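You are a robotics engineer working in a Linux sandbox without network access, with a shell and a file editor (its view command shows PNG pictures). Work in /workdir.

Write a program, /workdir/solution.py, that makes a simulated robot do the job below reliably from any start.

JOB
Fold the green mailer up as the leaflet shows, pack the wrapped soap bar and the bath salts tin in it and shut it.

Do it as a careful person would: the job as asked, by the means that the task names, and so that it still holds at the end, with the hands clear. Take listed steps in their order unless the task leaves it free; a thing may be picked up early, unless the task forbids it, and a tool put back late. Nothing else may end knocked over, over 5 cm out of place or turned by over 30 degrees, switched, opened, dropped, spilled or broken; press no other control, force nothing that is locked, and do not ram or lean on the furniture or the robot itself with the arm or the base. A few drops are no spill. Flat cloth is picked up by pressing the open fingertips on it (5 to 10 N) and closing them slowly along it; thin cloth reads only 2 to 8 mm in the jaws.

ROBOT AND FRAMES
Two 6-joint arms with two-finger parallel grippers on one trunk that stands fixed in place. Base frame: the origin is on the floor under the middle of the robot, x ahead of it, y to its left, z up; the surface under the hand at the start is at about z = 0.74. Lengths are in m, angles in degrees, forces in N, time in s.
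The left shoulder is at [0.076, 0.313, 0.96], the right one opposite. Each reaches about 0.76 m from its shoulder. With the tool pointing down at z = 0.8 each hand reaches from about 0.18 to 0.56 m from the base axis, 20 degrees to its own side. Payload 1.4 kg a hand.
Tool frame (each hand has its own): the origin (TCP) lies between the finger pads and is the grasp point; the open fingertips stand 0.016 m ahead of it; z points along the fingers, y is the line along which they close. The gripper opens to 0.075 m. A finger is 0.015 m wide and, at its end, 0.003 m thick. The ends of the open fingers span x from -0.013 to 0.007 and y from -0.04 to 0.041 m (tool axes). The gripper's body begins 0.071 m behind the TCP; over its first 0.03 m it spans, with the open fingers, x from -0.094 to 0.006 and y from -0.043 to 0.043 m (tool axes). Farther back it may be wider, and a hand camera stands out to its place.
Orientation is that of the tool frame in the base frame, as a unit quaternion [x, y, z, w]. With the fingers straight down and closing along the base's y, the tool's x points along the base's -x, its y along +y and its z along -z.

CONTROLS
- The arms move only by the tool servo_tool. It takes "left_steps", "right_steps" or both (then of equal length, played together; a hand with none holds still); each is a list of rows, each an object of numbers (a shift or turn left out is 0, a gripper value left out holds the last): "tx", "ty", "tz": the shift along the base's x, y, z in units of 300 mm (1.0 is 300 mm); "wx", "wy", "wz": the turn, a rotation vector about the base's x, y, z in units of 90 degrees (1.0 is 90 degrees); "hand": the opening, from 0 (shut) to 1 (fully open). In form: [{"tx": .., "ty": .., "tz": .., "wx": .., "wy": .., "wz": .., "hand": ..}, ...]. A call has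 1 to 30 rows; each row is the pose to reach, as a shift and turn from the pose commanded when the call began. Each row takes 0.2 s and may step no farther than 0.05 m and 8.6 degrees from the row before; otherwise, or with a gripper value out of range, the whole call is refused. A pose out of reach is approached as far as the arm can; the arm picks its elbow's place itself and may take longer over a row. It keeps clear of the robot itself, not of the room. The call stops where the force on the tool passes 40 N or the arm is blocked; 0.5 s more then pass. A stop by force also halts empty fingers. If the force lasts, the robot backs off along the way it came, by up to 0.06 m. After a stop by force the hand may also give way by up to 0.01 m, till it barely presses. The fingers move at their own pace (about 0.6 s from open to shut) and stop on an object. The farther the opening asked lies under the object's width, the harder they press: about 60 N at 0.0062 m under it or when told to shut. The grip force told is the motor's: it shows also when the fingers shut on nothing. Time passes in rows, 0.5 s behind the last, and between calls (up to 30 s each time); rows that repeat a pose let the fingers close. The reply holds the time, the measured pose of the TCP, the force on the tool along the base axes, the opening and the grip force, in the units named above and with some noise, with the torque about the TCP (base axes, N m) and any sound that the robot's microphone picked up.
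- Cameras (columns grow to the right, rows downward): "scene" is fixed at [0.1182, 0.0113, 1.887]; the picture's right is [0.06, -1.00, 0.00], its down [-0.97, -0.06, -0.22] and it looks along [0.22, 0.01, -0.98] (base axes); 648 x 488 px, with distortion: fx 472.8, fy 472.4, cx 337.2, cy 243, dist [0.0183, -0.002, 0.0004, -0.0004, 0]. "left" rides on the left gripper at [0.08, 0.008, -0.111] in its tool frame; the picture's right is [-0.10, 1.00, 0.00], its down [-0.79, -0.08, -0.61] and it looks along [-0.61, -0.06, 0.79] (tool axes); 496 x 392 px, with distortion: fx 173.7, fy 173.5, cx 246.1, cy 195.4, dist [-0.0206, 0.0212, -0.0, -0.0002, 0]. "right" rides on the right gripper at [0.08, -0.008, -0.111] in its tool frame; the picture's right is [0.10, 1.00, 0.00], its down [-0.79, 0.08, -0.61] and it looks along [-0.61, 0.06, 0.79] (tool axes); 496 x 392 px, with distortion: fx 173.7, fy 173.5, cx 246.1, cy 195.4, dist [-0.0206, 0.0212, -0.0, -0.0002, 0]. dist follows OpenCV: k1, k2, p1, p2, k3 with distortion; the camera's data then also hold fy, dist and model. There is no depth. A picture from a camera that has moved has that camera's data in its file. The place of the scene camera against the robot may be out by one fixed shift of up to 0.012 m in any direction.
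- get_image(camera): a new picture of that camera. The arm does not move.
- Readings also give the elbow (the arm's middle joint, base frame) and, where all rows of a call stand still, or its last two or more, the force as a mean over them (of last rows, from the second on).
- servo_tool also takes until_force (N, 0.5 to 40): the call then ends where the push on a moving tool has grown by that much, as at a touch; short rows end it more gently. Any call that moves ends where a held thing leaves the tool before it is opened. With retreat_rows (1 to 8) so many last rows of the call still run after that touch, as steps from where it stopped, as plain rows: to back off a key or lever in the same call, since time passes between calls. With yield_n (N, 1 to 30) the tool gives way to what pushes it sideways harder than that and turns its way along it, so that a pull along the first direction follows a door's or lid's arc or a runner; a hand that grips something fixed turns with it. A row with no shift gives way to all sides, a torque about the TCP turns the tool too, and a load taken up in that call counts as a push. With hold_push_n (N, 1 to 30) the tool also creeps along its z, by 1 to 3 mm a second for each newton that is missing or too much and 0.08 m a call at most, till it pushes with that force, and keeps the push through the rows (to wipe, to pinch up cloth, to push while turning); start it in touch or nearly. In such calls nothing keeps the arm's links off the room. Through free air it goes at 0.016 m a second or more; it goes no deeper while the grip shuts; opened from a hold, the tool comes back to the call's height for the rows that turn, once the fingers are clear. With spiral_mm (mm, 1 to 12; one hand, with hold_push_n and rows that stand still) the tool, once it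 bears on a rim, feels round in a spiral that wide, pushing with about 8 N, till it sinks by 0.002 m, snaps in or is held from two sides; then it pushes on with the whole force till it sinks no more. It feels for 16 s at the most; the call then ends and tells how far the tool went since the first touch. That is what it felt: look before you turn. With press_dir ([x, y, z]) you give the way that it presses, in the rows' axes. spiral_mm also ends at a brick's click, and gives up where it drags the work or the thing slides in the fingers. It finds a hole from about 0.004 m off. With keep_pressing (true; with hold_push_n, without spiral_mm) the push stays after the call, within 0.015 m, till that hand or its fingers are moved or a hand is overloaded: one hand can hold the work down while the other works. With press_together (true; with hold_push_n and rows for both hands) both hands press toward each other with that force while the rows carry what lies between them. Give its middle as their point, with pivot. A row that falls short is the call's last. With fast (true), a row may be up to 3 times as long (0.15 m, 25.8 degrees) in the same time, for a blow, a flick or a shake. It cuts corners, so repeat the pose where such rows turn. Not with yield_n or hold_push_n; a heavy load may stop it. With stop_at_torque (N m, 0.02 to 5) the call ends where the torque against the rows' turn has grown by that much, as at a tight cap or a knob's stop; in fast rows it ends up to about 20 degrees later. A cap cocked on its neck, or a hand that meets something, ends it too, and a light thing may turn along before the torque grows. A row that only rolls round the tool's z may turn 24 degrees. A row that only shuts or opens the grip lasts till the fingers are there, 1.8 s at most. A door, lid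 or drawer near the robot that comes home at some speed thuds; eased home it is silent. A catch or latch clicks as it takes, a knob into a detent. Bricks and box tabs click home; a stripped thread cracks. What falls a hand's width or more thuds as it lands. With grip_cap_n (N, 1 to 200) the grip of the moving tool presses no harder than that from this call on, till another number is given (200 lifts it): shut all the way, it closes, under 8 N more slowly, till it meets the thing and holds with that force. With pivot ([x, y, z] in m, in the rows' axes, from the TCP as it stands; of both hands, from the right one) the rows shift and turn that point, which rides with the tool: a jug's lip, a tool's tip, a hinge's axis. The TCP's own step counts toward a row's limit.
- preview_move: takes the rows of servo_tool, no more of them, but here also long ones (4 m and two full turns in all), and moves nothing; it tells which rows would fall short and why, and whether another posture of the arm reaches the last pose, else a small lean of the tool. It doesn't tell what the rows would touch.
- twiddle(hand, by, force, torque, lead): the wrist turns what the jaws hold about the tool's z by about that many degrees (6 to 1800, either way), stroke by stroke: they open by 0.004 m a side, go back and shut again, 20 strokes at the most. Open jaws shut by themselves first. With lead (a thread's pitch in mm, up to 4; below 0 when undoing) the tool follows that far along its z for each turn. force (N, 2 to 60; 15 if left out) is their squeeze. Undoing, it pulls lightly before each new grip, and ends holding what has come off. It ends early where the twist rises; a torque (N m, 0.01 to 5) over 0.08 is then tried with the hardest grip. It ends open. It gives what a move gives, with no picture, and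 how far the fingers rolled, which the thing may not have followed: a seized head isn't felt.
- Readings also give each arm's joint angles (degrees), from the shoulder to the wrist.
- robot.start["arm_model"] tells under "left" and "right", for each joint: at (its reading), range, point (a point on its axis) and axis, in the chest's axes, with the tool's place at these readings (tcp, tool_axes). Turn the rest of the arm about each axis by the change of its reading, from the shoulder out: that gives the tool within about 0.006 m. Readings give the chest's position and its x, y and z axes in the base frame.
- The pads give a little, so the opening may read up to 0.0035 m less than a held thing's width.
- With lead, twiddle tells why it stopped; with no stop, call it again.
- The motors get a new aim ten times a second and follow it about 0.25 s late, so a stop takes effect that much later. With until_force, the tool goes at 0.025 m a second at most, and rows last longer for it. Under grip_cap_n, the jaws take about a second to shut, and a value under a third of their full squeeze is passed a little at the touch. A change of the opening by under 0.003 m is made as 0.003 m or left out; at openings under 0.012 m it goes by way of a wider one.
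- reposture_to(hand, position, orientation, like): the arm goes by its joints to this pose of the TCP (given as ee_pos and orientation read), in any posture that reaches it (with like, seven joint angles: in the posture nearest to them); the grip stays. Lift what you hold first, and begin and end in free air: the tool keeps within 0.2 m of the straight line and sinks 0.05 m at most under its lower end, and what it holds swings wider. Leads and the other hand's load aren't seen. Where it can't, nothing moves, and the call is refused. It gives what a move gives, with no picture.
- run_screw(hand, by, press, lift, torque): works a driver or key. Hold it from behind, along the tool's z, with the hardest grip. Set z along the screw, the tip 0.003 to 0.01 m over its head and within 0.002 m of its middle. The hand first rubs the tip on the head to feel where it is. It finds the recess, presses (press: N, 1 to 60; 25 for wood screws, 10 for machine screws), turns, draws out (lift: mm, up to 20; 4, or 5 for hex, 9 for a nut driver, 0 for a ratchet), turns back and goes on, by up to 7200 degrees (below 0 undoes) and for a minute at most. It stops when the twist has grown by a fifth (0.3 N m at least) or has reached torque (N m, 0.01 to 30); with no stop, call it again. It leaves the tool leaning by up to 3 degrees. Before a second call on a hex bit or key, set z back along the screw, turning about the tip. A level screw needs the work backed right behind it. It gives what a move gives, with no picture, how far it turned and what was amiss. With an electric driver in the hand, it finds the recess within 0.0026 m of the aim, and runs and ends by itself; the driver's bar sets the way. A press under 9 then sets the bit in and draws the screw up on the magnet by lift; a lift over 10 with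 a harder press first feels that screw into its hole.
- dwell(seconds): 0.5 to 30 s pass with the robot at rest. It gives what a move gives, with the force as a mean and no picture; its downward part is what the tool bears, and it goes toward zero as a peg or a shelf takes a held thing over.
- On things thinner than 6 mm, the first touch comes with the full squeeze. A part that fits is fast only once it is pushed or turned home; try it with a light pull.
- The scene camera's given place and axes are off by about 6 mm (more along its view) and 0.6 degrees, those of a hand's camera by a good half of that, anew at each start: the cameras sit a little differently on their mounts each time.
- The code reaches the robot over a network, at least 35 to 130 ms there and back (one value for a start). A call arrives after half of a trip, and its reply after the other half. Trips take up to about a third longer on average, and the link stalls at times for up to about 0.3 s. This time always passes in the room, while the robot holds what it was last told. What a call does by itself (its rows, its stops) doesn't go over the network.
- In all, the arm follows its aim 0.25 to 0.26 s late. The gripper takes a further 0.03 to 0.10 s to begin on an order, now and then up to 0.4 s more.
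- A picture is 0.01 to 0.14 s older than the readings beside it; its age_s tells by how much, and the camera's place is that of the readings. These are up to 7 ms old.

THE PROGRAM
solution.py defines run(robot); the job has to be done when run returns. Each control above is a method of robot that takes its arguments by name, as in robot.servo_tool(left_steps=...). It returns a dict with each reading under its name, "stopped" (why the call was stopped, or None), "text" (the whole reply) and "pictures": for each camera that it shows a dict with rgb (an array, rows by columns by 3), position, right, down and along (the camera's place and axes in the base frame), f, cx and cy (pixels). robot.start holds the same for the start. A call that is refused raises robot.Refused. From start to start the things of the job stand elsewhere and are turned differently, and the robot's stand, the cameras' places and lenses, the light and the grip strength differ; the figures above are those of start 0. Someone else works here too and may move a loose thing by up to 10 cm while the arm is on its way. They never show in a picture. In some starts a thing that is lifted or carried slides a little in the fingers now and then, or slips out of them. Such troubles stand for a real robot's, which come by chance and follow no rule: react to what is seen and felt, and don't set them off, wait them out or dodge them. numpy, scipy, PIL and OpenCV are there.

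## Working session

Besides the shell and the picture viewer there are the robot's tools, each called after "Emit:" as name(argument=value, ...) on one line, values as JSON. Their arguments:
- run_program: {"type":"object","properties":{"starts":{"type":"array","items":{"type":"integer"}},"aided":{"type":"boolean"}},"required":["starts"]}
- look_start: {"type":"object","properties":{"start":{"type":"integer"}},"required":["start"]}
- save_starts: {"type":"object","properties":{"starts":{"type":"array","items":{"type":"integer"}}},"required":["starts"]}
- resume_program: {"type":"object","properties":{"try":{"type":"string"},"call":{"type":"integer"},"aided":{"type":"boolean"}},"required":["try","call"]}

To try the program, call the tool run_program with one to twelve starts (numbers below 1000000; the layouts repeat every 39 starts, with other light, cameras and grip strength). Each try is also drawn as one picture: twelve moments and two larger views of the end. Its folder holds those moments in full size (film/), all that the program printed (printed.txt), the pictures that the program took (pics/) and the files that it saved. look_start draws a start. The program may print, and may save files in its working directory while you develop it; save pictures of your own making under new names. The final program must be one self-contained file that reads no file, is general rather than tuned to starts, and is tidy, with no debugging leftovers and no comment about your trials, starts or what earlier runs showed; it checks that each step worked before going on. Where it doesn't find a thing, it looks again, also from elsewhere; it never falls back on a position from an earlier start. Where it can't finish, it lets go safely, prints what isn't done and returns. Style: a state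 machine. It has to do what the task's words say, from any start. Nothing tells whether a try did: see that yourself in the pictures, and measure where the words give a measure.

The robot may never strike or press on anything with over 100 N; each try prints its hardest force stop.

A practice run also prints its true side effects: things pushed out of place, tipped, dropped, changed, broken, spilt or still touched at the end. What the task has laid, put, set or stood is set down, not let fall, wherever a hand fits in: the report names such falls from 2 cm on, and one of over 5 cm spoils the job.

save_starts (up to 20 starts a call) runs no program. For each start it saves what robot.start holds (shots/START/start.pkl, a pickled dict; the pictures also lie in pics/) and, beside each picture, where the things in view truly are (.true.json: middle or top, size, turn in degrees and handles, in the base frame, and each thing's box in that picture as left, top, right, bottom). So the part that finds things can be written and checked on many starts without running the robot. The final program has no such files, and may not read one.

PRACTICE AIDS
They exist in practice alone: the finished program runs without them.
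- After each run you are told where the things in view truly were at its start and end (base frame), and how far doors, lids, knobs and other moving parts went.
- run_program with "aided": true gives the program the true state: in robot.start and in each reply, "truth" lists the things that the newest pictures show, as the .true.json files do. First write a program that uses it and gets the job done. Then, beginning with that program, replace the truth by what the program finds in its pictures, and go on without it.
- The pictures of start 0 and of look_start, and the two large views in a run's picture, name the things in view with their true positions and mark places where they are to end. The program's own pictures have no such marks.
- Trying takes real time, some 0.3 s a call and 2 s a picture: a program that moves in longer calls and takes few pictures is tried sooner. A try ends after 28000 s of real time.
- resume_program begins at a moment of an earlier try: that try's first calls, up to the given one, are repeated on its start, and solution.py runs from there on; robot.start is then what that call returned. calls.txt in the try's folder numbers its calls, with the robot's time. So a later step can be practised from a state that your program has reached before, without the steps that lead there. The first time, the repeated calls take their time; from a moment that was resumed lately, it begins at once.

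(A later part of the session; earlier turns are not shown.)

```bash
cd /workdir; cat src/m_machine.py; cat src/g_job.py
```

```text
# ---------------------------------------------------------------- the order of work

PATIENCE = 10                 # so many troubles without progress end the work


class Step:
    """One step: what it is for, how it is done, and how it shows that it is done.

    needs are the steps whose results it builds on, and outcome gives the expected angle and the range of each crease it bends.
    """

    def __init__(self, purpose, act, done, tries=4, needs=(), **outcome):
        self.purpose, self.act, self.done, self.tries, self.needs, self.outcome = purpose, act, done, tries, needs, outcome


def bent(least, *panels):
    return lambda job: sum(job.box.angles[panel] for panel in panels) >= least


def ear_step(s, wall):
    ear = ear_name(s, wall)
    return Step(f'fold the {HAND[s]} ears in', lambda job: job.fold_ear(s, wall), bent(68, ear), 6, **{ear: (88, 30)})


def side_steps(s):
    outer, top, inner = (name + LETTER[s] for name in ('outer', 'top', 'inner'))
    lift = Step(f'lift the {HAND[s]} flap', lambda job: job.lift_flap(s), bent(9, outer, top, inner), 8,
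                **{top: (2, 4), inner: (12, 14)})
    return [lift, Step(f'roll the {HAND[s]} wall in', lambda job: job.roll_side(s), lambda job: job.locked(top), 5, [lift],
                       **{outer: (85, 30), top: (90, 10), inner: (90, 40)})]


def wing_steps(s):
    wing = 'wing' + LETTER[s]
    bend = Step(f'bend the {HAND[s]} wing', lambda job: job.bend_wing(s), bent(28, wing), **{wing: (40, 25)})
    return [bend, Step(f'fold the {HAND[s]} wing', lambda job: job.fold_wing(s), bent(82, wing), 4, [bend], **{wing: (92, 30)})]


def packing_step(name):
    return Step(f'pack the {name}', lambda job: job.pack(job.things[name]), lambda job: job.holds(job.things[name]), 6)


LIFT_FRONT = Step('lift the front wall', lambda job: job.lift_front(), bent(8, 'front'), 12, front=(14, 18))
LIFT_WING = Step("lift the lid's wing", lambda job: job.lift_wing(),
                 lambda job: bent(20, 'wingL')(job) or RAISE_LID.done(job), 12, wingL=(28, 30))
RAISE_LID = Step('raise the lid', lambda job: job.raise_lid(), bent(24, 'back', 'lid'), 5, [LIFT_WING],
                 back=(36, 25), lid=(0, 20), wingL=(28, 20))
FLAPS = [Step('fold the tuck flap', lambda job: job.fold_tuck(), bent(42, 'tuck'), tuck=(58, 30)),
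         *wing_steps(LEFT), *wing_steps(RIGHT)]
CREASE_LID = Step('crease the lid', lambda job: job.crease_lid(), bent(28, 'lid'), 4, FLAPS, lid=(42, 25))
STAGES = [       # the steps of one stage are done with the mailer in one place
    [LIFT_FRONT, LIFT_WING, RAISE_LID],
    [Step('fold the back wall up', lambda job: job.fold_back_wall(),
          lambda job: job.box.angles['back'] > 72 and job.box.angles['lid'] < 0, 4,
          back=(86, 25), lid=(-30, 25), wingL=(24, 24), earBL=(-20, 30), earBR=(-20, 30)),
     Step('fold the front wall up', lambda job: job.fold_front_wall(), bent(70, 'front'), 4, [LIFT_FRONT],
          front=(88, 30), earFL=(-10, 30), earFR=(-10, 30)),
     *[ear_step(s, wall) for s in (LEFT, RIGHT) for wall in ('back', 'front')], *side_steps(RIGHT), *side_steps(LEFT)],
    FLAPS,
    [packing_step('soap'), packing_step('tin'), CREASE_LID,
     Step('shut the lid', lambda job: job.shut(), lambda job: job.is_shut(), 5, [CREASE_LID], lid=(91, 45), tuck=(88, 35))]]


class Machine:
    """The state machine.  Each state is a method that gives the next state."""

    def __init__(self, job):
        self.job = job
        self.stages = [list(stage) for stage in STAGES]
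        self.placed = self.cleared = False
        self.tries = collections.Counter()
        self.outcome, self.troubles = {}, 0

    def run(self):
        state = self.survey
        while state:
            try:
                state = state()
            except (Trouble, ValueError, cv2.error) as trouble:       # a fit to a poor picture may fail outright
                note('TROUBLE', trouble)
                self.troubles += 1
                self.reason = str(trouble)
                state = self.recover if self.troubles < PATIENCE else self.give_up

    def survey(self):
        self.job.survey()
        return self.clear

    def clear(self):
        """Gets the soap and the tin out of the way of the folding."""
        job = self.job
        for thing in job.things.values():
            for _ in range(4):
                if not job.aside(thing):
                    job.put_aside(thing)
            if not job.aside(thing):
                raise Trouble(f'the {thing.name} stays in the way')
            job.park(HAND[thing.side])
        job.see(job.box.pose)
        self.cleared = True
        return self.choose

    def choose(self):
        """Strikes the steps that are done off the list."""
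        while self.stages and self.stages[0][0].done(self.job):
            self.stages[0].pop(0)
            self.troubles = 0
            if not self.stages[0]:
                self.stages.pop(0)
                self.placed = False
        if not self.stages:
            return self.finish
        steps = self.stages[0]
        while wanting := [step for step in steps[0].needs if not step.done(self.job)]:
            steps.insert(0, wanting[0])
        if self.tries[steps[0]] >= steps[0].tries:
            self.reason = 'it did not work in several tries'
            return self.give_up
        return self.place

    def place(self):
        """Slides the mailer to where there is room for the stage, or for its first steps, unless it stands well enough."""
        job, (step, *rest) = self.job, self.stages[0]
        if self.placed and job.rehearse([step])(job.box.pose) > 2:
            return self.work
        for count in dict.fromkeys((len(rest), len(rest) // 2, 0)):
            goal, room = job.place_for([step, *rest[:count]])
            if room > (7 if count else 2):
                slack = job.rehearse([step, *rest[:count]])
                note('PLACE', goal.t, round(heading(goal.R[:, 0])), count, len(rest), 'room', round(room), 'here', round(slack(job.box.pose)), 'gap', round(gap(job.box.pose, goal), 3))
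                if gap(job.box.pose, goal) > 0.04 or slack(job.box.pose) < min(room, AMPLE) - 3:
                    job.bring(goal, slack)
                self.placed = True
                return self.work
        raise Trouble(f'there is no room on the table to {step.purpose}')

    def work(self):
        step = self.stages[0][0]
        self.job.attempt, self.outcome = self.tries[step], step.outcome
        note('STEP', step.purpose, self.tries[step] + 1)
        save(self.job, machine=self)
        self.tries[step] += 1
        step.act(self.job)
        return self.inspect

    def inspect(self):
        """Looks at what the last step has made of the mailer."""
        job = self.job
        job.see(**{name: hope for name, hope in self.outcome.items() if not job.locked(name)})
        self.outcome = {}
        return self.choose if self.cleared else self.clear

    def recover(self):
        self.job.withdraw()
        if self.job.table is None:
            return self.survey
        following = self.inspect()
        while self.job.lost:
            self.job.search(self.job.things[self.job.lost.pop()])
        return following

    def finish(self):
        self.job.unpin()
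        self.job.park()
        print('Done: the mailer is folded, packed and shut.')

    def give_up(self):
        print(f'Not done: {", ".join(dict.fromkeys(step.purpose for stage in self.stages for step in stage))} '
              f'({self.reason}).')
        note('GIVE UP', self.reason)
        self.job.withdraw()


# ---------------------------------------------------------------- the job

LEFT, RIGHT = -1, 1
HAND = {LEFT: 'left', RIGHT: 'right'}
LETTER = {LEFT: 'L', RIGHT: 'R'}
EDGE_HOLDS = ((16, 4, 17, 3), (16, 4, 17, 0), (19, 4, 20, 3), (17, 5, 13, 0))     # push of each fingertip, squeeze, inward push
PINS = {'back': (-12, -34, (28, 28, 90), 17), 'front': (28, 24, (30, 8, 90), 20)}     # by wall: place, lean, push
FRONT_PLAN = {10: (22, 6, 90, 40, -108), 45: (30, 16, 90, 40, -108), 90: (36, 25, 95, 42, -108),
              125: (42, 30, 105, 62, -106)}
FRONT_EAR_PLAN = {0: (20, 25, 90, 129, -72), 35: (25, 22, 90, 128, -80), 80: (50, 8, 80, 125, -92),
                  150: (38, -12, 80, 122, -76)}
BACK_EAR_PLAN = {-40: (60, 10, 0, 136, 79), 0: (60, 10, 0, 128, 90), 80: (45, 30, 0, 128, 99), 150: (25, 53, 0, 128, 79)}
BACK_WALL_PLAN = {24: (0, 30, 1.0, 2), 50: (-8, 26, 1.7, 0.5), 90: (-14, 18, 2.1, 0),      # lid, wing, push, pull
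                  140: (-52, 13, 3.0, 0), 162: (-70, 10, 4.0, 0)}
FLAP_PLAN = {15: (42, 11, 52, 1.5, 0, 3.5), 35: (40, 9, 50, 1.5, 0, 3.5), 48: (35, 7, 48, 1.5, 14, 3.5),
             60: (32, 5, 46, 1.5, 28, 3.5), 75: (30, 4, 45, 1.5, 28, 2), 91: (26, 5, 42, 1.5, 28, 1)}
TOP_ARC = ((20, 32, 40, 6), (36, 36, 36, 9.5), (55, 40, 30, 11), (78, 42, 22, 12), (95, 45, 14, 12.5))    # top, inner wall, lean, push
TAB_PULLS = ((85, 50, 8, 15), (83, 24, 4, 10), (81, 50, 14, 24),       # front wall's angle, height, squeeze, pull
             (85, 52, 20, 30), (88, 52, 24, 32), (83, 52, 16, 30))
BACK_PLAN = {0: (61, 40, -44, 78, 86)}
ASTRIDE = {56: (35, 26, 90), 68: (35, 12, 90)}          # the hand's lean, by the lid's angle
DRAG_SPOTS = [(-190, -25), (190, -25), (-196, 15), (196, 15), (-115, -85), (115, -85), (-115, 85), (115, 85),
              (-110, 185), (110, 185), (0, 255), (0, 170), (0, 0), (0, -85)]
ASIDE_DEPTHS = {LEFT: (0.5, 0.45, 0.4), RIGHT: (0.37, 0.33, 0.29)}
ASIDE_HEADINGS = {LEFT: (5,), RIGHT: (20, 50, 80, -20)}
PACKED_AT = {'soap': (-20, 3, 90), 'tin': (38, 0, 180)}
SURVEY_VIEWS = ((0.33, 0.10, 0.92, -20, 0, 0), (0.30, 0.02, 0.86, 10, 20, -15), (0.40, 0.02, 0.87, -50, 15, 15),
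                (0.36, -0.03, 0.86, -90, 25, 0), (0.28, 0.04, 0.85, -100, -5, -15), (0.38, 0.12, 0.85, -110, 10, 25),
                (0.35, 0.14, 0.85, -45, -10, -10))
LOOKOUTS = [(0.27, 0.36, 0.95, -25), (0.36, 0.36, 0.93, 25), (0.40, 0.25, 0.99, -20), (0.30, 0.22, 0.97, -80)]
HOME = Mailer.lying(0.38, 0.0, -86).pose
PLACES = sorted((Mailer.lying(0.38 + 0.012 * i, 0.025 * j, -86 + 4 * k).pose
                 for i in range(-5, 9) for j in range(-3, 8) for k in range(-6, 6)),
                key=lambda pose: gap(pose, HOME))
AMPLE = 10.0                  # slack beyond this is of no further use
SIDE_VIEWS = [(30, 5, 85), (10, 5, 70), (-10, 10, 50)]
FREE_DOUBT, PRESSED_DOUBT, SCENE_DOUBT = (0.0015, 0.4), (0.006, 2.0), (0.0015, 0.08)    # of a camera's pose: m, degrees
CREASE = 0.8                  # a crease's stiffness, in N m per radian and metre
YIELD, SET = 15.0, 0.6        # a crease keeps about this share of what it is bent beyond this angle
CREASE_LENGTH = {name: np.ptp(OUTLINE[name] @ vec(*PANELS[name][2], 0)) for name in NAMES[1:]}


def steps(first, last, size):
    return np.linspace(first, last, max(1, int(np.ceil(abs(last - first) / size))) + 1)


def between(table, at):
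    """The row of a table of rows by number, interpolated."""
    return [np.interp(at, list(table), column) for column in np.transpose(list(table.values()))]


def ear_name(s, wall):
    return f'ear{wall[0].upper()}{LETTER[s]}'


def hand_axes(yaw, out=0.0, roll=0.0):
    """Fingers down with the camera on the side opposite the heading yaw; out tilts them toward that heading."""
    return rz(yaw) @ ry(-out) @ rx(roll) @ DOWN


class Job:
    def __init__(self, robot):
        self.rig = Rig(robot)
        self.box = self.table = None
        self.things = {'soap': Thing('soap', LEFT, 0.046), 'tin': Thing('tin', RIGHT, 0.051)}
        self.pinned = None
        self.attempt = 0
        self.pressed_home = False                 # whether the finger that pressed the lid got all the way down
        self.lost = set()                         # the things that have to be looked for
        self.loose = set()                        # the creases that have been bent and can still give

    def park_key(self, name, grip=None):
        side = 1 if name == 'left' else -1
        return Key((0.27, side * 0.36, 0.95), hand_axes(-side * 25), grip)

    def park(self, *names, grip=None):
        self.rig.move(speed=0.2, settle=1, **{name: self.park_key(name, grip) for name in names or SIDES})

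    def survey(self):
        """Finds the blank, measures the arms and the cameras against it, and finds the things and the free table."""
        rig, shots = self.rig, []
        rig.gains = {}
        self.park(grip=OPENING)
        first = [rig.look(name) for name in ('scene', *SIDES)]
        for name in SIDES:
            side = rig.arms[name].side
            for x, y, z, yaw, out, roll in SURVEY_VIEWS:
                rig.move(speed=0.2, settle=2, **{name: Key((x, side * y, z), hand_axes(side * yaw, out, side * roll))})
                shots.append(rig.look(name))
            self.park(name)
        scene = rig.look('scene')
        if green_has_moved(first[0], scene):
            raise Trouble('the blank was moved')
        blank, score = search_blank(first)
        if score < 0.45:
            blank, score = search_blank([*first, *shots])
        note('search', blank.pose.t, blank.yaw, score)
        self.box = calibrate(rig, blank, shots)
        rig.gains = balance([*shots, scene], self.box)
        if locate_camera(scene, self.box, (16, 10, 5, 3, 3)) is not None:
            rig.scene_pose = scene.pose
        note('blank', self.box.pose.t, self.box.yaw, 'scene', scene.pose.minus(scene.told))
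        views = [*shots, scene, *[rig.look(name) for name in SIDES]]
        for thing in self.things.values():
            if not thing.find(views):
                self.search(thing)
        self.table = Table(views, self.box, self.things.values())
        self.surveyed(views)

    def aside(self, thing):
        return np.linalg.norm(thing.pose.t - self.spot_for(thing)) < 0.04

    def see(self, pose=None, **angles):
        """Brings the mailer's model up to date from pictures.

        pose is where it has been slid to, and angles gives the expected angle and the range of each crease that has
        been worked on.  For those, the free hands also look from the side.
        """
        rig = self.rig
        self.loose |= set(angles)
        free = [s for s in HAND if not self.pinned or self.pinned[0] != s]
        for s in free:
            rig.realign(HAND[s])
        sights = [Sight(rig.look(HAND[s]), FREE_DOUBT if s in free else PRESSED_DOUBT) for s in HAND]
        above = Sight(rig.look('scene'), SCENE_DOUBT)
        lookouts = {}
        for s in free if angles else ():
            keys = (self.key(s, 180, y, 105, (32, front, twist)) for y, front, twist in SIDE_VIEWS)
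            lookouts[HAND[s]] = next((key for key in keys if self.slack(s, key) > 4), self.ready(s))
        if lookouts:
            rig.move(speed=0.2, settle=2, **lookouts)
            sights += [Sight(rig.look(name), FREE_DOUBT) for name in lookouts]
            rig.move(speed=0.2, settle=0, **{HAND[s]: self.ready(s) for s in free})
        box, share = track([*sights, above], self.box, pose or self.box.pose, angles, self.loose)
        if share < 0.5:
            raise Trouble('the mailer is not seen as it should be')
        self.box = box

    def withdraw(self):
        """Eases off and lets go, then takes both hands away along their fingers and upward."""
        order, self.pinned, ways = sorted(HAND, key=lambda s: bool(self.pinned and self.pinned[0] == s)), None, []
        for s in order:
            here = self.rig.here(HAND[s])
            free = Key(here.pose.t, here.pose.R, min(OPENING, self.rig.width(HAND[s]) + 0.016), wait=2)
            back = self.backed(free, 0.05)
            ways.insert(0, (s, here))
            ways += [(s, key) for key in (free, back, self.raised(back, max(0.0, 0.9 - back.pose.t[2])), self.park_key(HAND[s]))]
        for s, key in ways:
            with contextlib.suppress(Trouble):
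                self.go(s, key, speed=0.1)
```

```bash
cd /workdir; sed -n 158,224p runs/155_start96/log.txt | cut -c1-250; grep -n "STEP roll" -A32 runs/155_start99/log.txt | cut -c1-230 | head -60
```

```text
[346] SEE 0.85 1.8s at [0.377 0.008] -84.5 off [0.6 0.5 0.1] err [ 1.6  0.4 -0. ] tilt 0 front=88 back=73 lid=-38 earFR=88(-2) earBR=84(+2) earFL=84(-4) earBL=85(-1) wingL=62(+0)
   [349] tipped right tip [ 0.3579 -0.1722  0.7581] box [177.8 -36.3  17.1] err [ 0.9 -2.  -3.2] [-0.1  0.4 -0. ] F [-1.8, -6.7, 16.1] w 0.0574
[358] SEE 0.90 5.6s at [0.376 0.008] -84.5 off [-1.5  0.   0. ] err [ 1.1  0.4 -0. ] tilt 0 front=88 back=73 lid=-37 topR*=-0(+0) innerR*=15(+0) earFR=88(-2) earBR=83(-0) earFL=85(-3) earBL=86(-1) wingL=61(-1)
STEP roll the right wall in 1
SAVED call 358 t=694.8 
[365] SEE 0.86 2.1s at [0.377 0.007] -84.1 off [ 1.6 -1.   0.4] err [ 1.7 -0.6  0.2] tilt 0 front=90(-1) back=74(+2) lid=-37 topR=-1(-0) innerR=16(+1) earFR=87(-3) earBR=82(-1) earFL=84(-4) earBL=86(+0) wingL=61
   [367] touch up right tip [ 0.4466 -0.0668  0.7659] box [80.8 61.6 24.9] err [-2.4 -3.  -6.1] [-0.6  0.9 -0.4] F [2.2, -0.5, -4.9] w 0.0
   [367] PIN left tip [0.3137 0.0573 0.781 ] box [-56.2 -57.9  40. ] err [-1.8  2.6 -2. ] [ 0.9  0.5 -0.5] F [-2.2, 1.2, 16.2] w 0.0017
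[371] SEE 0.87 2.1s at [0.376 0.006] -85.1 off [-1.3 -1.  -1. ] err [ 2.5 -0.6  0.4] tilt 0 front=89(-2) back=93(+2) lid=-38 topR=-1(-1) innerR=16(+1) earFR=86(-4) earBR=81 earFL=83(-5) earBL=86(+0) wingL=61(-1)
[375]   . outer up M [0.38, 0.017, 0.741] yaw -83.0 tilt 0 front=91 back=86 outerR=90 topR=6 innerR=22 earFR=90 earBR=90 wingR=-0 topL=1 earFL=88 earBL=86
   [375] outer up right tip [ 0.3768 -0.0899  0.8036] box [96.  -7.3 62.6] err [-1.3  0.9  0.5] [1.1 0.6 0.6] F [-0.2, -1.7, -2.0] w 0.0278
   [375] PIN left tip [0.3144 0.0572 0.781 ] box [-56.  -56.9  40. ] err [-1.2  2.5 -2. ] [ 0.8  0.5 -0.2] F [-1.2, 2.0, 15.0] w 0.0017
[378]   . arc M [0.38, 0.016, 0.741] yaw -83.0 tilt 0 front=91 back=86 outerR=89 topR=102 innerR=62 earFR=90 earBR=90 wingR=-0 topL=1 earFL=88 earBL=86
   [378] arc right tip [ 0.3713 -0.0934  0.7878] box [ 99.  -13.   46.8] err [-5.4 -3.5 -8. ] [-0.3  1.9 -0.1] F [-1.5, 5.2, 7.6] w 0.0284
   [378] PIN left tip [0.3146 0.0569 0.781 ] box [-55.6 -56.7  40. ] err [-0.9  2.2 -2. ] [ 0.9  0.5 -0.4] F [-1.1, 0.3, 14.6] w 0.0017
[382]   . rolled M [0.38, 0.016, 0.741] yaw -83.0 tilt 0 front=91 back=86 outerR=89 topR=100 innerR=59 earFR=90 earBR=89 wingR=-0 outerL=1 topL=1 earFL=88 earBL=86
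   [382] rolled right tip [ 0.3764 -0.0719  0.7543] box [77.9 -6.2 13.3] err [1.6 2.2 1.3] [ 0.5 -0.3 -0.3] F [-4.1, -3.3, 0.4] w 0.0278
   [382] PIN left tip [0.3147 0.0566 0.7807] box [-55.3 -56.7  39.7] err [-0.8  1.8 -2.3] [ 0.9  0.5 -0.4] F [-0.7, 0.7, 14.9] w 0.0017
[385]   . pinched M [0.38, 0.016, 0.741] yaw -83.0 tilt 0 front=91 back=86 outerR=90 topR=72 innerR=109 earFR=90 earBR=90 wingR=-0 outerL=1 topL=1 earFL=88 earBL=86
   [385] pinched right tip [ 0.3769 -0.0803  0.7543] box [86.4 -6.4 13.3] err [1.5 1.7 3.3] [ 0.6 -0.1  0.1] F [4.4, 3.9, 0.1] w 0.0058
   [385] PIN left tip [0.3147 0.0565 0.7806] box [-55.3 -56.7  39.6] err [-0.8  1.8 -2.4] [ 0.9  0.5 -0.4] F [-0.6, 1.1, 14.7] w 0.0017
[391]   . dragged M [0.38, 0.016, 0.741] yaw -83.0 tilt 0 front=84 back=86 outerR=89 topR=77 innerR=97 earFR=89 earBR=90 wingR=-0 outerL=1 topL=1 earFL=88 earBL=86
   [391] dragged right tip [ 0.3763 -0.08    0.7865] box [86.  -6.9 45.5] err [ 0.9  2.1 -2.5] [ 0.6 -0.2 -0.1] F [-2.8, -0.7, 2.6] w 0.0078
   [391] PIN left tip [0.3091 0.0567 0.7804] box [-55.8 -62.2  39.4] err [-2.9  3.6 -2.5] [0.4 0.3 0. ] F [1.2, -1.8, 11.5] w 0.0017
[397]   . dragged M [0.38, 0.015, 0.741] yaw -83.0 tilt 0 front=83 back=86 outerR=89 topR=77 innerR=97 earFR=90 earBR=90 wingR=-0 outerL=1 topL=1 earFL=88 earBL=86
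   [397] dragged right tip [ 0.3769 -0.0783  0.7618] box [84.4 -6.2 20.8] err [ 1.5  3.8 -1.2] [ 0.8 -0.2 -0.2] F [-2.9, -0.9, 1.3] w 0.0104
   [397] PIN left tip [0.307  0.0561 0.7799] box [-55.5 -64.3  38.9] err [-3.5  3.2 -2.8] [ 0.4  0.5 -0.1] F [1.0, -1.4, 11.4] w 0.0017
[403]   . dragged M [0.38, 0.016, 0.741] yaw -83.0 tilt 0 front=82 back=86 outerR=90 topR=77 innerR=104 earFR=90 earBR=90 wingR=-0 outerL=1 topL=1 earFL=88 earBL=86
   [403] dragged right tip [ 0.3781 -0.0802  0.7834] box [86.4 -5.2 42.4] err [ 2.7  1.8 -5.6] [ 0.4 -0.8 -0. ] F [0.6, 1.3, 0.4] w 0.0064
   [403] PIN left tip [0.3067 0.0561 0.7801] box [-55.5 -64.7  39.1] err [-2.4  3.3 -2.4] [0.4 0.5 0.3] F [1.5, -0.2, 12.5] w 0.0017
   TEXT 407 heard: click, click
[409]   . dragged M [0.38, 0.015, 0.741] yaw -83.0 tilt 0 front=85 back=87 outerR=90 topR=97 innerR=84 earFR=90 earBR=90 wingR=-0 outerL=1 topL=1 earFL=88 earBL=86
   [409] dragged right tip [ 0.3731 -0.0807  0.7875] box [ 86.5 -10.2  46.5] err [-2.3  1.3 -3.5] [ 0.   0.6 -0.1] F [-2.9, -1.3, 2.1] w 0.0061
   [409] PIN left tip [0.3094 0.0563 0.7801] box [-55.5 -62.   39.1] err [-2.6  3.3 -2.8] [1.  1.  0.2] F [-4.3, 0.6, 17.3] w 0.0017
   TEXT 410 stopped in row 4 (left hand): the force on the tool passed its limit at 40 N (the readings are from after the stop); the commanded pose is now the measured one
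TROUBLE a move was stopped: stopped in row 4 (left hand): the force on the tool passed its limit at 40 N (the readings are from after the stop); the commanded pose is now the measured one
[429] SEE 0.90 10.2s at [0.377 0.007] -85.0 off [0.8 0.9 0.1] err [ 1.3  0.4 -0.5] tilt 0 front=91(+0) back=89(+2) lid=-38(-2) outerR*=93(+3) topR*=60(-37) innerR*=130(+46) earFR=85(-4) earBR=85(-5) earFL=82(-6) earBL=84(-2) wingL=61(-1)
STEP roll the right wall in 2
SAVED call 429 t=799.3 
[436] SEE 0.81 1.9s at [0.38  0.006] -84.7 off [ 3.6 -1.2  0.4] err [ 2.9 -0.7 -0. ] tilt 0 front=88(-2) back=90(+3) lid=-39(-3) outerR=92(+3) topR=59(-38) innerR=128(+44) earFR=85 earBR=86(-3) earFL=82(-6) earBL=86(+0) wingL=60(-2)
[440]   . rolled M [0.383, 0.016, 0.741] yaw -83.0 tilt 0 front=90 back=87 outerR=90 topR=97 innerR=84 earFR=90 earBR=90 wingR=-0 topL=1 earFL=88 earBL=86
   [440] rolled right tip [ 0.3787 -0.074   0.7533] box [79.6 -9.  12.3] err [-1.   0.3  0.3] [-0.1 -0.  -0. ] F [0.0, -0.9, 2.1] w 0.027
   [440] PIN left tip [0.3175 0.057  0.7812] box [-56.5 -57.8  40.2] err [ 0.4  2.8 -1.8] [0.8 0.1 0. ] F [-2.1, 2.0, 16.8] w 0.0017
[443]   . pinched M [0.384, 0.016, 0.741] yaw -83.0 tilt 0 front=90 back=87 outerR=90 topR=96 innerR=84 earFR=90 earBR=90 wingR=-0 topL=1 earFL=88 earBL=86
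   [443] pinched right tip [ 0.3787 -0.0808  0.7482] box [86.4 -9.7  7.2] err [-1.8  1.5 -2.8] [0.3 0.1 0.1] F [3.3, 3.5, 0.9] w 0.0058
   [443] PIN left tip [0.3176 0.0568 0.7812] box [-56.3 -57.7  40.2] err [ 0.5  2.6 -1.8] [0.8 0.1 0. ] F [-1.8, 1.1, 15.3] w 0.0017
[449]   . dragged M [0.384, 0.016, 0.741] yaw -83.0 tilt 0 front=85 back=87 outerR=90 topR=96 innerR=84 earFR=90 earBR=90 wingR=-0 topL=1 earFL=88 earBL=86
   [449] dragged right tip [ 0.379  -0.0809  0.7843] box [86.5 -9.4 43.3] err [-1.5  1.4 -4.7] [ 0.3  0.1 -0.2] F [-1.7, 1.0, 2.0] w 0.0064
   [449] PIN left tip [0.3131 0.0556 0.7809] box [-55.6 -62.2  39.9] err [-2.9  3.3 -1.9] [ 0.5  0.6 -0.1] F [0.4, 0.2, 13.9] w 0.0017
[455]   . dragged M [0.384, 0.015, 0.741] yaw -83.0 tilt 0 front=84 back=87 outerR=90 topR=95 innerR=85 earFR=90 earBR=90 wingR=-0 topL=1 earFL=88 earBL=86
   [455] dragged right tip [ 0.3802 -0.0804  0.7583] box [86.1 -8.1 17.3] err [-0.3  1.9 -4.7] [ 0.3 -0.2 -0.1] F [-1.5, -0.8, 3.2] w 0.0064
   [455] PIN left tip [0.3119 0.0555 0.7807] box [-55.5 -63.4  39.7] err [-2.6  3.3 -2. ] [0.4 0.2 0.1] F [1.5, -0.4, 12.6] w 0.0017
[461]   . dragged M [0.383, 0.015, 0.744] yaw -83.0 tilt 3 front=84 back=87 outerR=90 topR=93 innerR=88 earFR=90 earBR=90 wingR=-0 topL=1 earFL=88 earBL=86
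   [461] dragged right tip [ 0.378  -0.0822  0.7723] box [ 87.7 -10.5  31.3] err [ -2.5   0.1 -16.7] [0.2 0.4 0. ] F [-1.2, 0.3, -3.1] w 0.0064
   [461] PIN left tip [0.3091 0.0545 0.7805] box [-54.8 -66.3  39.5] err [-4.   2.4 -2. ] [0.4 0.6 0.7] F [0.6, -0.8, 14.1] w 0.0017
[467]   . dragged M [0.383, 0.014, 0.741] yaw -83.0 tilt 0 front=86 back=87 outerR=90 topR=96 innerR=84 earFR=90 earBR=90 wingR=-0 topL=1 earFL=88 earBL=86
   [467] dragged right tip [ 0.3824 -0.082   0.7867] box [87.9 -6.  45.7] err [ 2.   0.3 -4.3] [-0.1 -0.3 -0.1] F [0.0, -0.1, 1.9] w 0.0061
   [467] PIN left tip [0.3125 0.0547 0.7808] box [-54.7 -63.   39.8] err [-3.5  2.4 -2. ] [0.6 0.8 0.2] F [-3.1, 2.0, 17.6] w 0.0017
[473]   . dragged M [0.383, 0.014, 0.741] yaw -83.0 tilt 0 front=88 back=87 outerR=90 topR=97 innerR=84 earFR=90 earBR=90 wingR=-0 outerL=0 topL=1 earFL=88 earBL=86
   [473] dragged right tip [ 0.3783 -0.0821  0.7889] box [ 87.6 -10.2  47.9] err [-2.2  0.1 -2.1] [0.  0.3 0. ] F [-1.5, -0.6, 4.4] w 0.0061
   [473] PIN left tip [0.3153 0.0549 0.7805] box [-54.7 -60.1  39.5] err [-2.9  2.4 -2.5] [0.8 1.1 0.2] F [-2.3, 1.0, 16.4] w 0.0017
[479]   . dragged M [0.383, 0.014, 0.744] yaw -83.0 tilt 3 front=86 back=88 outerR=90 topR=94 innerR=86 earFR=90 earBR=90 wingR=-0 outerL=1 topL=1 earFL=88 earBL=86
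   [479] dragged right tip [ 0.3745 -0.0838  0.7653] box [ 89.  -14.1  24.3] err [ -6.   -1.6 -25.7] [-0.7  1.1 -0.1] F [0.6, 1.2, -6.0] w 0.0064
   [479] PIN left tip [0.3107 0.0538 0.7798] box [-54.  -64.8  38.8] err [-3.9  1.7 -2.9] [0.3 0.7 0.1] F [0.7, 0.2, 12.8] w 0.0017
[487] SEE 0.81 4.8s at [0.378 0.003] -85.3 off [-2.1 -3.  -0.6] err [1.9 0.3 0.2] tilt 0 front=90(-1) back=90(+2) lid=-39 outerR*=91(+1) topR*=83(-12) innerR*=104(+18) earFR=85(-4) earBR=85(-4) earFL=83(-5) earBL=86(+0) wingL=60(-1)
STEP roll the right wall in 3
SAVED call 487 t=885.2 
147:STEP roll the right wall in 1
148-SAVED call 386 t=720.5 
149-[393] SEE 0.76 1.9s at [0.382 0.008] -86.0 off [ 1.   0.6 -0.2] err [-0.1  1.6  0.3] tilt 0 front=90(-1) back=68(+2) lid=-30 topR=0(+1) innerR=16(+1) earFR=88(-2) earBR=85(-1) earFL=85(-2) earBL=90(+2) wingL=15(+0)
150-   [395] touch up right tip [ 0.4497 -0.0695  0.7637] box [81.6 62.1 22.7] err [-1.6 -3.7 -8.4] [-0.9  0.4 -1. ] F [2.8, -1.1, -4.3] w 0.0
151-   [395] PIN left tip [0.3168 0.0574 0.7808] box [-54.1 -61.7  39.8] err [-5.3  2.5 -2.2] [ 0.4  1.3 -1.2] F [-0.8, 1.4, 17.0] w 0.0015
152-[399] SEE 0.74 2.0s at [0.379 0.006] -87.7 off [-3.1 -1.3 -1.6] err [-0.2  2.4 -0. ] tilt 0 front=90(-1) back=86(+1) lid=-30 topR=0(+1) innerR=16(+0) earFR=88(-2) earBR=84(-1) earFL=85(-2) earBL=91(+2) wingL=14(-0)
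153-[403]   . outer up M [0.393, -0.003, 0.741] yaw -88.0 tilt 0 front=91 back=84 lid=-29 outerR=90 topR=10 innerR=24 earFR=90 earBR=91 earFL=87 earBL=88 wingL=14
154-   [403] outer up right tip [ 0.3744 -0.0913  0.8023] box [97.4 -8.6 61.3] err [-2.5 -0.5 -0.9] [0.5 0.8 0.3] F [-1.1, -4.4, -1.5] w 0.0277
155-   [403] PIN left tip [0.3174 0.0574 0.7808] box [-53.6 -59.5  39.8] err [-4.8  2.6 -2.2] [ 0.6  1.4 -0.6] F [0.3, 0.8, 15.0] w 0.0015
156-[406]   . arc M [0.393, -0.003, 0.741] yaw -88.0 tilt 0 front=91 back=85 outerR=90 topR=97 innerR=36 earFR=90 earBR=90 earFL=87 earBL=88
157-   [406] arc right tip [ 0.3711 -0.0952  0.796 ] box [101.1 -12.   55. ] err [-4.5 -5.4  0.2] [ 0.   1.9 -0.2] F [-2.0, 2.4, 13.4] w 0.0285
158-   [406] PIN left tip [0.3174 0.0574 0.7807] box [-53.6 -59.5  39.7] err [-4.8  2.5 -2.3] [ 0.5  1.4 -0.6] F [-0.1, 1.2, 15.8] w 0.0015
159-[409]   . harder 16 M [0.393, -0.003, 0.741] yaw -88.0 tilt 0 front=91 back=86 outerR=90 topR=101 innerR=39 earFR=90 earBR=90 earFL=87 earBL=88
160-   [409] harder 16 right tip [ 0.3711 -0.0943  0.7949] box [100.2 -12.   53.9] err [-4.4 -7.1 -1.9] [-1.2  1.3 -0.1] F [0.7, 1.9, 10.3] w 0.0283
161-   [409] PIN left tip [0.3174 0.0573 0.7808] box [-53.4 -59.5  39.8] err [-4.8  2.4 -2.2] [ 0.5  1.5 -0.6] F [-1.0, 0.6, 16.5] w 0.0015
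162-[412]   . harder 19 M [0.393, -0.003, 0.741] yaw -88.0 tilt 0 front=91 back=86 outerR=89 topR=92 innerR=76 earFR=90 earBR=89 outerL=1 earFL=87 earBL=88
163-   [412] harder 19 right tip [ 0.3678 -0.0954  0.7846] box [101.2 -15.3  43.6] err [ -7.7  -8.3 -12.1] [-2.1  1.7 -0.3] F [1.9, 4.8, 6.7] w 0.0285
164-   [412] PIN left tip [0.3172 0.0573 0.7807] box [-53.4 -59.7  39.7] err [-5.   2.4 -2.3] [ 0.5  1.5 -0.6] F [0.3, 1.4, 15.4] w 0.0015
165-[416]   . rolled M [0.393, -0.003, 0.741] yaw -88.0 tilt 0 front=91 back=86 outerR=89 topR=91 innerR=67 earFR=90 earBR=89 outerL=1 earFL=87 earBL=88
166-   [416] rolled right tip [ 0.3766 -0.0715  0.7542] box [77.7 -5.6 13.2] err [2.3 2.4 1.2] [ 0.6 -0.5  0.2] F [-4.8, -2.8, 1.7] w 0.0279
167-   [416] PIN left tip [0.3171 0.0574 0.7807] box [-53.6 -59.8  39.7] err [-5.   2.5 -2.3] [ 0.6  1.6 -0.6] F [-0.1, 0.2, 16.6] w 0.0015
168-[419]   . pinched M [0.393, -0.003, 0.741] yaw -88.0 tilt 0 front=91 back=85 outerR=90 topR=73 innerR=107 earFR=90 earBR=90 outerL=1 earFL=87 earBL=88
169-   [419] pinched right tip [ 0.3768 -0.0816  0.7537] box [87.7 -5.7 12.7] err [2.3 0.3 2.7] [ 0.2 -0.2  0.2] F [5.4, 2.9, 0.5] w 0.0059
170-   [419] PIN left tip [0.3172 0.0574 0.7807] box [-53.5 -59.7  39.7] err [-5.   2.5 -2.3] [ 0.5  1.6 -0.5] F [0.3, 1.0, 16.0] w 0.0015
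171-[425]   . dragged M [0.392, -0.003, 0.741] yaw -89.0 tilt 0 front=85 back=85 lid=-29 outerR=90 topR=73 innerR=106 earFR=90 earBR=90 outerL=1 earFL=87 earBL=88
172-   [425] dragged right tip [ 0.3773 -0.0818  0.788 ] box [88.  -5.3 47. ] err [ 2.7  0.1 -1. ] [ 0.1 -0.5 -0.1] F [-1.6, -1.5, 3.0] w 0.0065
173-   [425] PIN left tip [0.3109 0.0582 0.7806] box [-54.6 -65.9  39.6] err [-6.4  2.3 -2.3] [-0.   1.6  0.1] F [0.9, -1.9, 12.9] w 0.0015
174-   TEXT 426 stopped in row 1 (left hand): the force on the tool passed its limit at 40 N (the readings are from after the stop); the commanded pose is now the measured one
175-TROUBLE a move was stopped: stopped in row 1 (left hand): the force on the tool passed its limit at 40 N (the readings are from after the stop); the commanded pose is now the measured one
176-[445] SEE 0.92 7.3s at [0.379 0.006] -87.6 off [ 0.  -0.2  0.1] err [ 0.8  1.2 -0.1] tilt 0 front=84(-1) back=87 lid=-32(-3) outerR*=92(+3) topR*=67(-11) innerR*=119(+19) earFR=83(-6) earBR=84(-5) earFL=86(-1) earBL=90(+2) win
177:STEP roll the right wall in 2
178-SAVED call 445 t=804.5 
179-[452] SEE 0.72 2.2s at [0.381 0.004] -88.4 off [ 2.  -1.8 -0.7] err [ 0.8  3.4 -0.1] tilt 0 front=89(-2) back=86(+1) lid=-30(-1) outerR=89(-1) topR=67(-12) innerR=120(+20) earFR=84(-6) earBR=84(-5) earFL=86(-1) earBL=91(+3) wi
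180-[456]   . rolled M [0.393, -0.007, 0.741] yaw -90.0 tilt 0 front=90 back=85 lid=-29 outerR=90 topR=79 innerR=100 earBR=90 outerL=1 earFL=87 earBL=88
181-   [456] rolled right tip [ 0.374  -0.0761  0.7547] box [80.2 -9.4 13.7] err [-1.4 -0.3  1.7] [-0.2  0.1  0.3] F [-0.3, 0.3, 2.7] w 0.0291
182-   [456] PIN left tip [0.318  0.0564 0.7801] box [-53.8 -61.5  39.1] err [-3.6  0.6 -2.9] [ 0.6  0.4 -0.5] F [1.7, -3.5, 7.4] w 0.0015
183-[459]   . pinched M [0.393, -0.006, 0.741] yaw -90.0 tilt 0 front=90 back=85 outerR=90 topR=81 innerR=100 earFR=90 earBR=90 outerL=1 earFL=87 earBL=88
184-   [459] pinched right tip [ 0.3743 -0.0848  0.7494] box [88.9 -9.3  8.4] err [-1.3 -0.9 -1.6] [-0.1  0.3  0. ] F [2.5, 3.3, 0.9] w 0.0059
185-   [459] PIN left tip [0.3178 0.057  0.78  ] box [-54.4 -61.8  39. ] err [-3.9  1.2 -3. ] [ 0.7  0.5 -0.5] F [0.9, -2.6, 7.7] w 0.0015
186-   TEXT 463 heard: click, click
187-[465]   . dragged M [0.392, -0.006, 0.741] yaw -90.0 tilt 0 front=85 back=87 lid=-29 outerR=90 topR=88 innerR=92 earFR=90 earBR=90 outerL=1 earFL=87 earBL=88
188-   [465] dragged right tip [ 0.3743 -0.0853  0.7863] box [89.4 -9.3 45.3] err [-1.3 -1.4 -2.7] [-0.2  0.3 -0.6] F [0.4, -1.9, 3.7] w 0.0065
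189-   [465] PIN left tip [0.3122 0.0572 0.7796] box [-54.8 -67.3  38.6] err [-7.7  2.6 -3.3] [ 0.2  1.5 -0.4] F [1.6, -1.2, 13.3] w 0.0015
190-[470] SEE 0.76 1.3s at [0.379 0.005] -88.9 off [-1.6  0.2 -0.5] err [ 0.2  2.6 -0.3] tilt 0 front=90(-2) back=88(+1) lid=-30(-1) earFL=84(-3) earBL=91(+2) wingL=13(-1)
191-STEP lift the left flap 1
192-SAVED call 470 t=842.6 
193-[475] SEE 0.79 1.4s at [0.379 0.004] -88.8 off [-0.7 -1.   0.1] err [-0.5  1.6 -0.2] tilt 0 front=90(-1) back=88(+1) lid=-30 earFL=86(-1) earBL=89(+1) wingL=14(-1)
194-   [478] tipped left tip [0.3379 0.1807 0.7584] box [-178.   -37.2   17.4] err [-0.2  2.3 -2.9] [-0.3  0.8  0.1] F [-2.4, 7.0, 16.5] w 0.0576
195-[487] SEE 0.85 5.1s at [0.376 0.004] -89.6 off [-2.8  0.5 -0.8] err [-0.3  2.2 -0.1] tilt 0 front=90(-1) back=89(+1) lid=-31(-2) topL*=-0(-0) innerL*=14(+0) earFL=86(-1) earBL=89(+0) wingL=14(-0)
196:STEP roll the left wall in 1
197-SAVED call 487 t=871.0 
198-[494] SEE 0.77 1.5s at [0.376 0.003] -88.9 off [-0.1 -0.9  0.6] err [-0.4  0.3  0.4] tilt 0 front=90(-1) back=88(+1) lid=-30 topL=-1(-0) innerL=14(+0) earFL=85(-3) earBL=88(-0) wingL=14(-0)
199-[498]   . outer up M [0.39, -0.006, 0.741] yaw -91.0 tilt 0 front=91 back=87 lid=-29 outerR=90 topR=88 innerR=92 outerL=90 topL=10 innerL=22 earFL=90 earBL=91 wingL=14
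200-   [498] outer up left tip [0.3645 0.1    0.8024] box [-97.   -9.5  61.4] err [-3.5 -0.1 -0.8] [-1.   0.7 -0.3] F [-0.5, 3.8, -0.7] w 0.0281
201-   [498] PIN right tip [ 0.3189 -0.0507  0.7811] box [ 52.8 -58.   40.1] err [-2.3 -2.3 -1.9] [-0.7  0.9 -0.6] F [-1.2, 0.4, 15.1] w 0.0015
202-[501]   . arc M [0.39, -0.006, 0.741] yaw -91.0 tilt 0 front=91 back=87 lid=-29 outerR=90 topR=88 innerR=92 earBR=90 outerL=88 topL=93 innerL=32 earFL=89 earBL=89 wingL=14
203-   [501] arc left tip [0.3608 0.1028 0.7954] box [-99.9 -13.2  54.4] err [-6.   3.8 -0.4] [-0.3  1.9  0.4] F [-1.0, -1.5, 10.8] w 0.0289
204-   [501] PIN right tip [ 0.3189 -0.0505  0.7812] box [ 52.6 -58.   40.2] err [-2.3 -2.2 -1.8] [-0.5  0.9 -0.6] F [-1.9, 0.1, 15.9] w 0.0015
205-[504]   . harder 16 M [0.389, -0.005, 0.741] yaw -91.0 tilt 0 front=91 back=87 lid=-29 outerR=90 topR=88 innerR=92 earBR=90 outerL=89 topL=98 innerL=68 earFL=90 earBL=90 wingL=14
206-   [504] harder 16 left tip [0.3551 0.1012 0.7821] box [-98.4 -18.9  41.1] err [-11.7   5.  -14.6] [1.3 3.4 0.5] F [1.4, -4.4, 7.7] w 0.0289
```

```bash
cd /workdir; grep -n "clicks" src/*.py; grep -n "def hold_front" -A22 src/*.py; grep -n "def steady" -A25 src/*.py; grep -n "def call" -A40 src/*.py | head -90
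```

```text
src/d_rig.py:25:        self.clicks = 0
src/d_rig.py:40:        self.clicks += reply['text'].lower().count('click')
src/d_rig.py:166:        self.clicks += reply['text'].lower().count('click')
src/i_walls.py:197:        clicks = self.rig.clicks
src/i_walls.py:208:            if self.rig.clicks > clicks:
src/i_walls.py:211:        return self.rig.clicks > clicks
src/l_plan.py:56:        self.keys, self.clicks, self.noted = dict(rig.keys), 0, {name: [] for name in SIDES}
src/h_fold.py:90:    def hold_front(self, s, angle):
src/h_fold.py-91-        self.go(s, self.on_front(s, angle, 0.0, push=-15 * UP, speed=0.04, wait=1))
src/h_fold.py-92-
src/h_fold.py-93-    def unpin(self):
src/h_fold.py-94-        """Takes the hand that holds the mailer down away."""
src/h_fold.py-95-        if self.pinned:
src/h_fold.py-96-            (s, _, over), self.pinned = self.pinned, None
src/h_fold.py-97-            eased, lifted = self.let_up(s)
src/h_fold.py-98-            if over.grip:
src/h_fold.py-99-                lifted = Key(eased.pose.t + 0.002 * UP, eased.pose.R, wait=1)
src/h_fold.py-100-                self.go(s, [eased, lifted, Key(lifted.pose.t, lifted.pose.R, over.grip, wait=3), over, self.ready(s)])
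src/h_fold.py-101-            else:
src/h_fold.py-102-                self.go(s, [eased, lifted, over, self.ready(s)])
src/h_fold.py-103-
src/h_fold.py-104-    def check_hold(self, s, before):
src/h_fold.py-105-        """Tells by the hand that steadies the mailer whether it has slid."""
src/h_fold.py-106-        if np.linalg.norm((self.rig.tip(HAND[s]).t - before.t)[:2]) > 0.0045:
src/h_fold.py-107-            raise Trouble('the mailer has slid')
src/h_fold.py-108-
src/h_fold.py-109-    def check_place(self):
src/h_fold.py-110-        before = self.box.pose
src/h_fold.py-111-        self.see()
src/h_fold.py-112-        if gap(before, self.box.pose) > 0.012:
src/h_fold.py:79:    def steady(self, s):
src/h_fold.py-80-        """Holds the front wall upright with this hand, and presses it on the table."""
src/h_fold.py-81-        if not self.pinned or self.pinned[:2] != (s, None) or self.missed(s) > 0.011:
src/h_fold.py-82-            self.unpin()
src/h_fold.py-83-            self.take_front(s)
src/h_fold.py-84-            self.pinned = (s, None, self.backed(self.on_front(s, 88, 0.036), 0.07))
src/h_fold.py-85-            self.go(s, self.on_front(s, 91, 0.0, push=-4 * UP, speed=0.04), settle=0)
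src/h_fold.py-86-            self.hold_front(s, 91)
src/h_fold.py-87-            self.box = self.box.folded(front=90.0)
src/h_fold.py-88-            self.check_place()
src/h_fold.py-89-
src/h_fold.py-90-    def hold_front(self, s, angle):
src/h_fold.py-91-        self.go(s, self.on_front(s, angle, 0.0, push=-15 * UP, speed=0.04, wait=1))
src/h_fold.py-92-
src/h_fold.py-93-    def unpin(self):
src/h_fold.py-94-        """Takes the hand that holds the mailer down away."""
src/h_fold.py-95-        if self.pinned:
src/h_fold.py-96-            (s, _, over), self.pinned = self.pinned, None
src/h_fold.py-97-            eased, lifted = self.let_up(s)
src/h_fold.py-98-            if over.grip:
src/h_fold.py-99-                lifted = Key(eased.pose.t + 0.002 * UP, eased.pose.R, wait=1)
src/h_fold.py-100-                self.go(s, [eased, lifted, Key(lifted.pose.t, lifted.pose.R, over.grip, wait=3), over, self.ready(s)])
src/h_fold.py-101-            else:
src/h_fold.py-102-                self.go(s, [eased, lifted, over, self.ready(s)])
src/h_fold.py-103-
src/h_fold.py-104-    def check_hold(self, s, before):
```

```bash
cd /workdir; head -5 runs/154_start96/calls.txt | cut -c1-250; for r in runs/15[1-5]_* runs/139_*; do echo "$r: $(grep -i -c click $r/calls.txt) clicks, $(grep -c 'passed its limit' $r/calls.txt) stops"; done; grep -h "TEXT.*click" runs/1[2-5]*/log.txt | sed 's/TEXT [0-9]*//' | sort | uniq -c | sort -rn | head
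```

```text
1 2.2 s servo_tool
2 2.2 s get_image
3 2.3 s get_image
4 2.3 s get_image
5 4.7 s servo_tool
runs/151_start78: 0 clicks, 0 stops
runs/151_start79: 0 clicks, 0 stops
runs/151_start81: 0 clicks, 0 stops
runs/151_start82: 0 clicks, 0 stops
runs/151_start84: 0 clicks, 0 stops
runs/151_start86: 0 clicks, 0 stops
runs/151_start87: 0 clicks, 0 stops
runs/151_start88: 0 clicks, 0 stops
runs/151_start91: 0 clicks, 0 stops
runs/151_start92: 0 clicks, 0 stops
runs/152_start87: 0 clicks, 0 stops
runs/153_start87: 0 clicks, 0 stops
runs/154_start101: 0 clicks, 0 stops
runs/154_start103: 0 clicks, 0 stops
runs/154_start105: 0 clicks, 0 stops
runs/154_start109: 0 clicks, 0 stops
runs/154_start93: 0 clicks, 0 stops
runs/154_start94: 0 clicks, 0 stops
runs/154_start95: 0 clicks, 0 stops
runs/154_start96: 0 clicks, 0 stops
runs/154_start97: 0 clicks, 0 stops
runs/154_start99: 0 clicks, 0 stops
runs/155_start72: 0 clicks, 0 stops
runs/155_start93: 0 clicks, 0 stops
runs/155_start94: 0 clicks, 0 stops
runs/155_start96: 0 clicks, 0 stops
runs/155_start99: 0 clicks, 0 stops
runs/139_start58: 0 clicks, 0 stops
runs/139_start59: 0 clicks, 0 stops
runs/139_start60: 0 clicks, 0 stops
runs/139_start61: 0 clicks, 0 stops
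runs/139_start62: 0 clicks, 0 stops
runs/139_start63: 0 clicks, 0 stops
runs/139_start64: 0 clicks, 0 stops
runs/139_start66: 0 clicks, 0 stops
runs/139_start67: 0 clicks, 0 stops
runs/139_start68: 0 clicks, 0 stops
    102     heard: click, click
```

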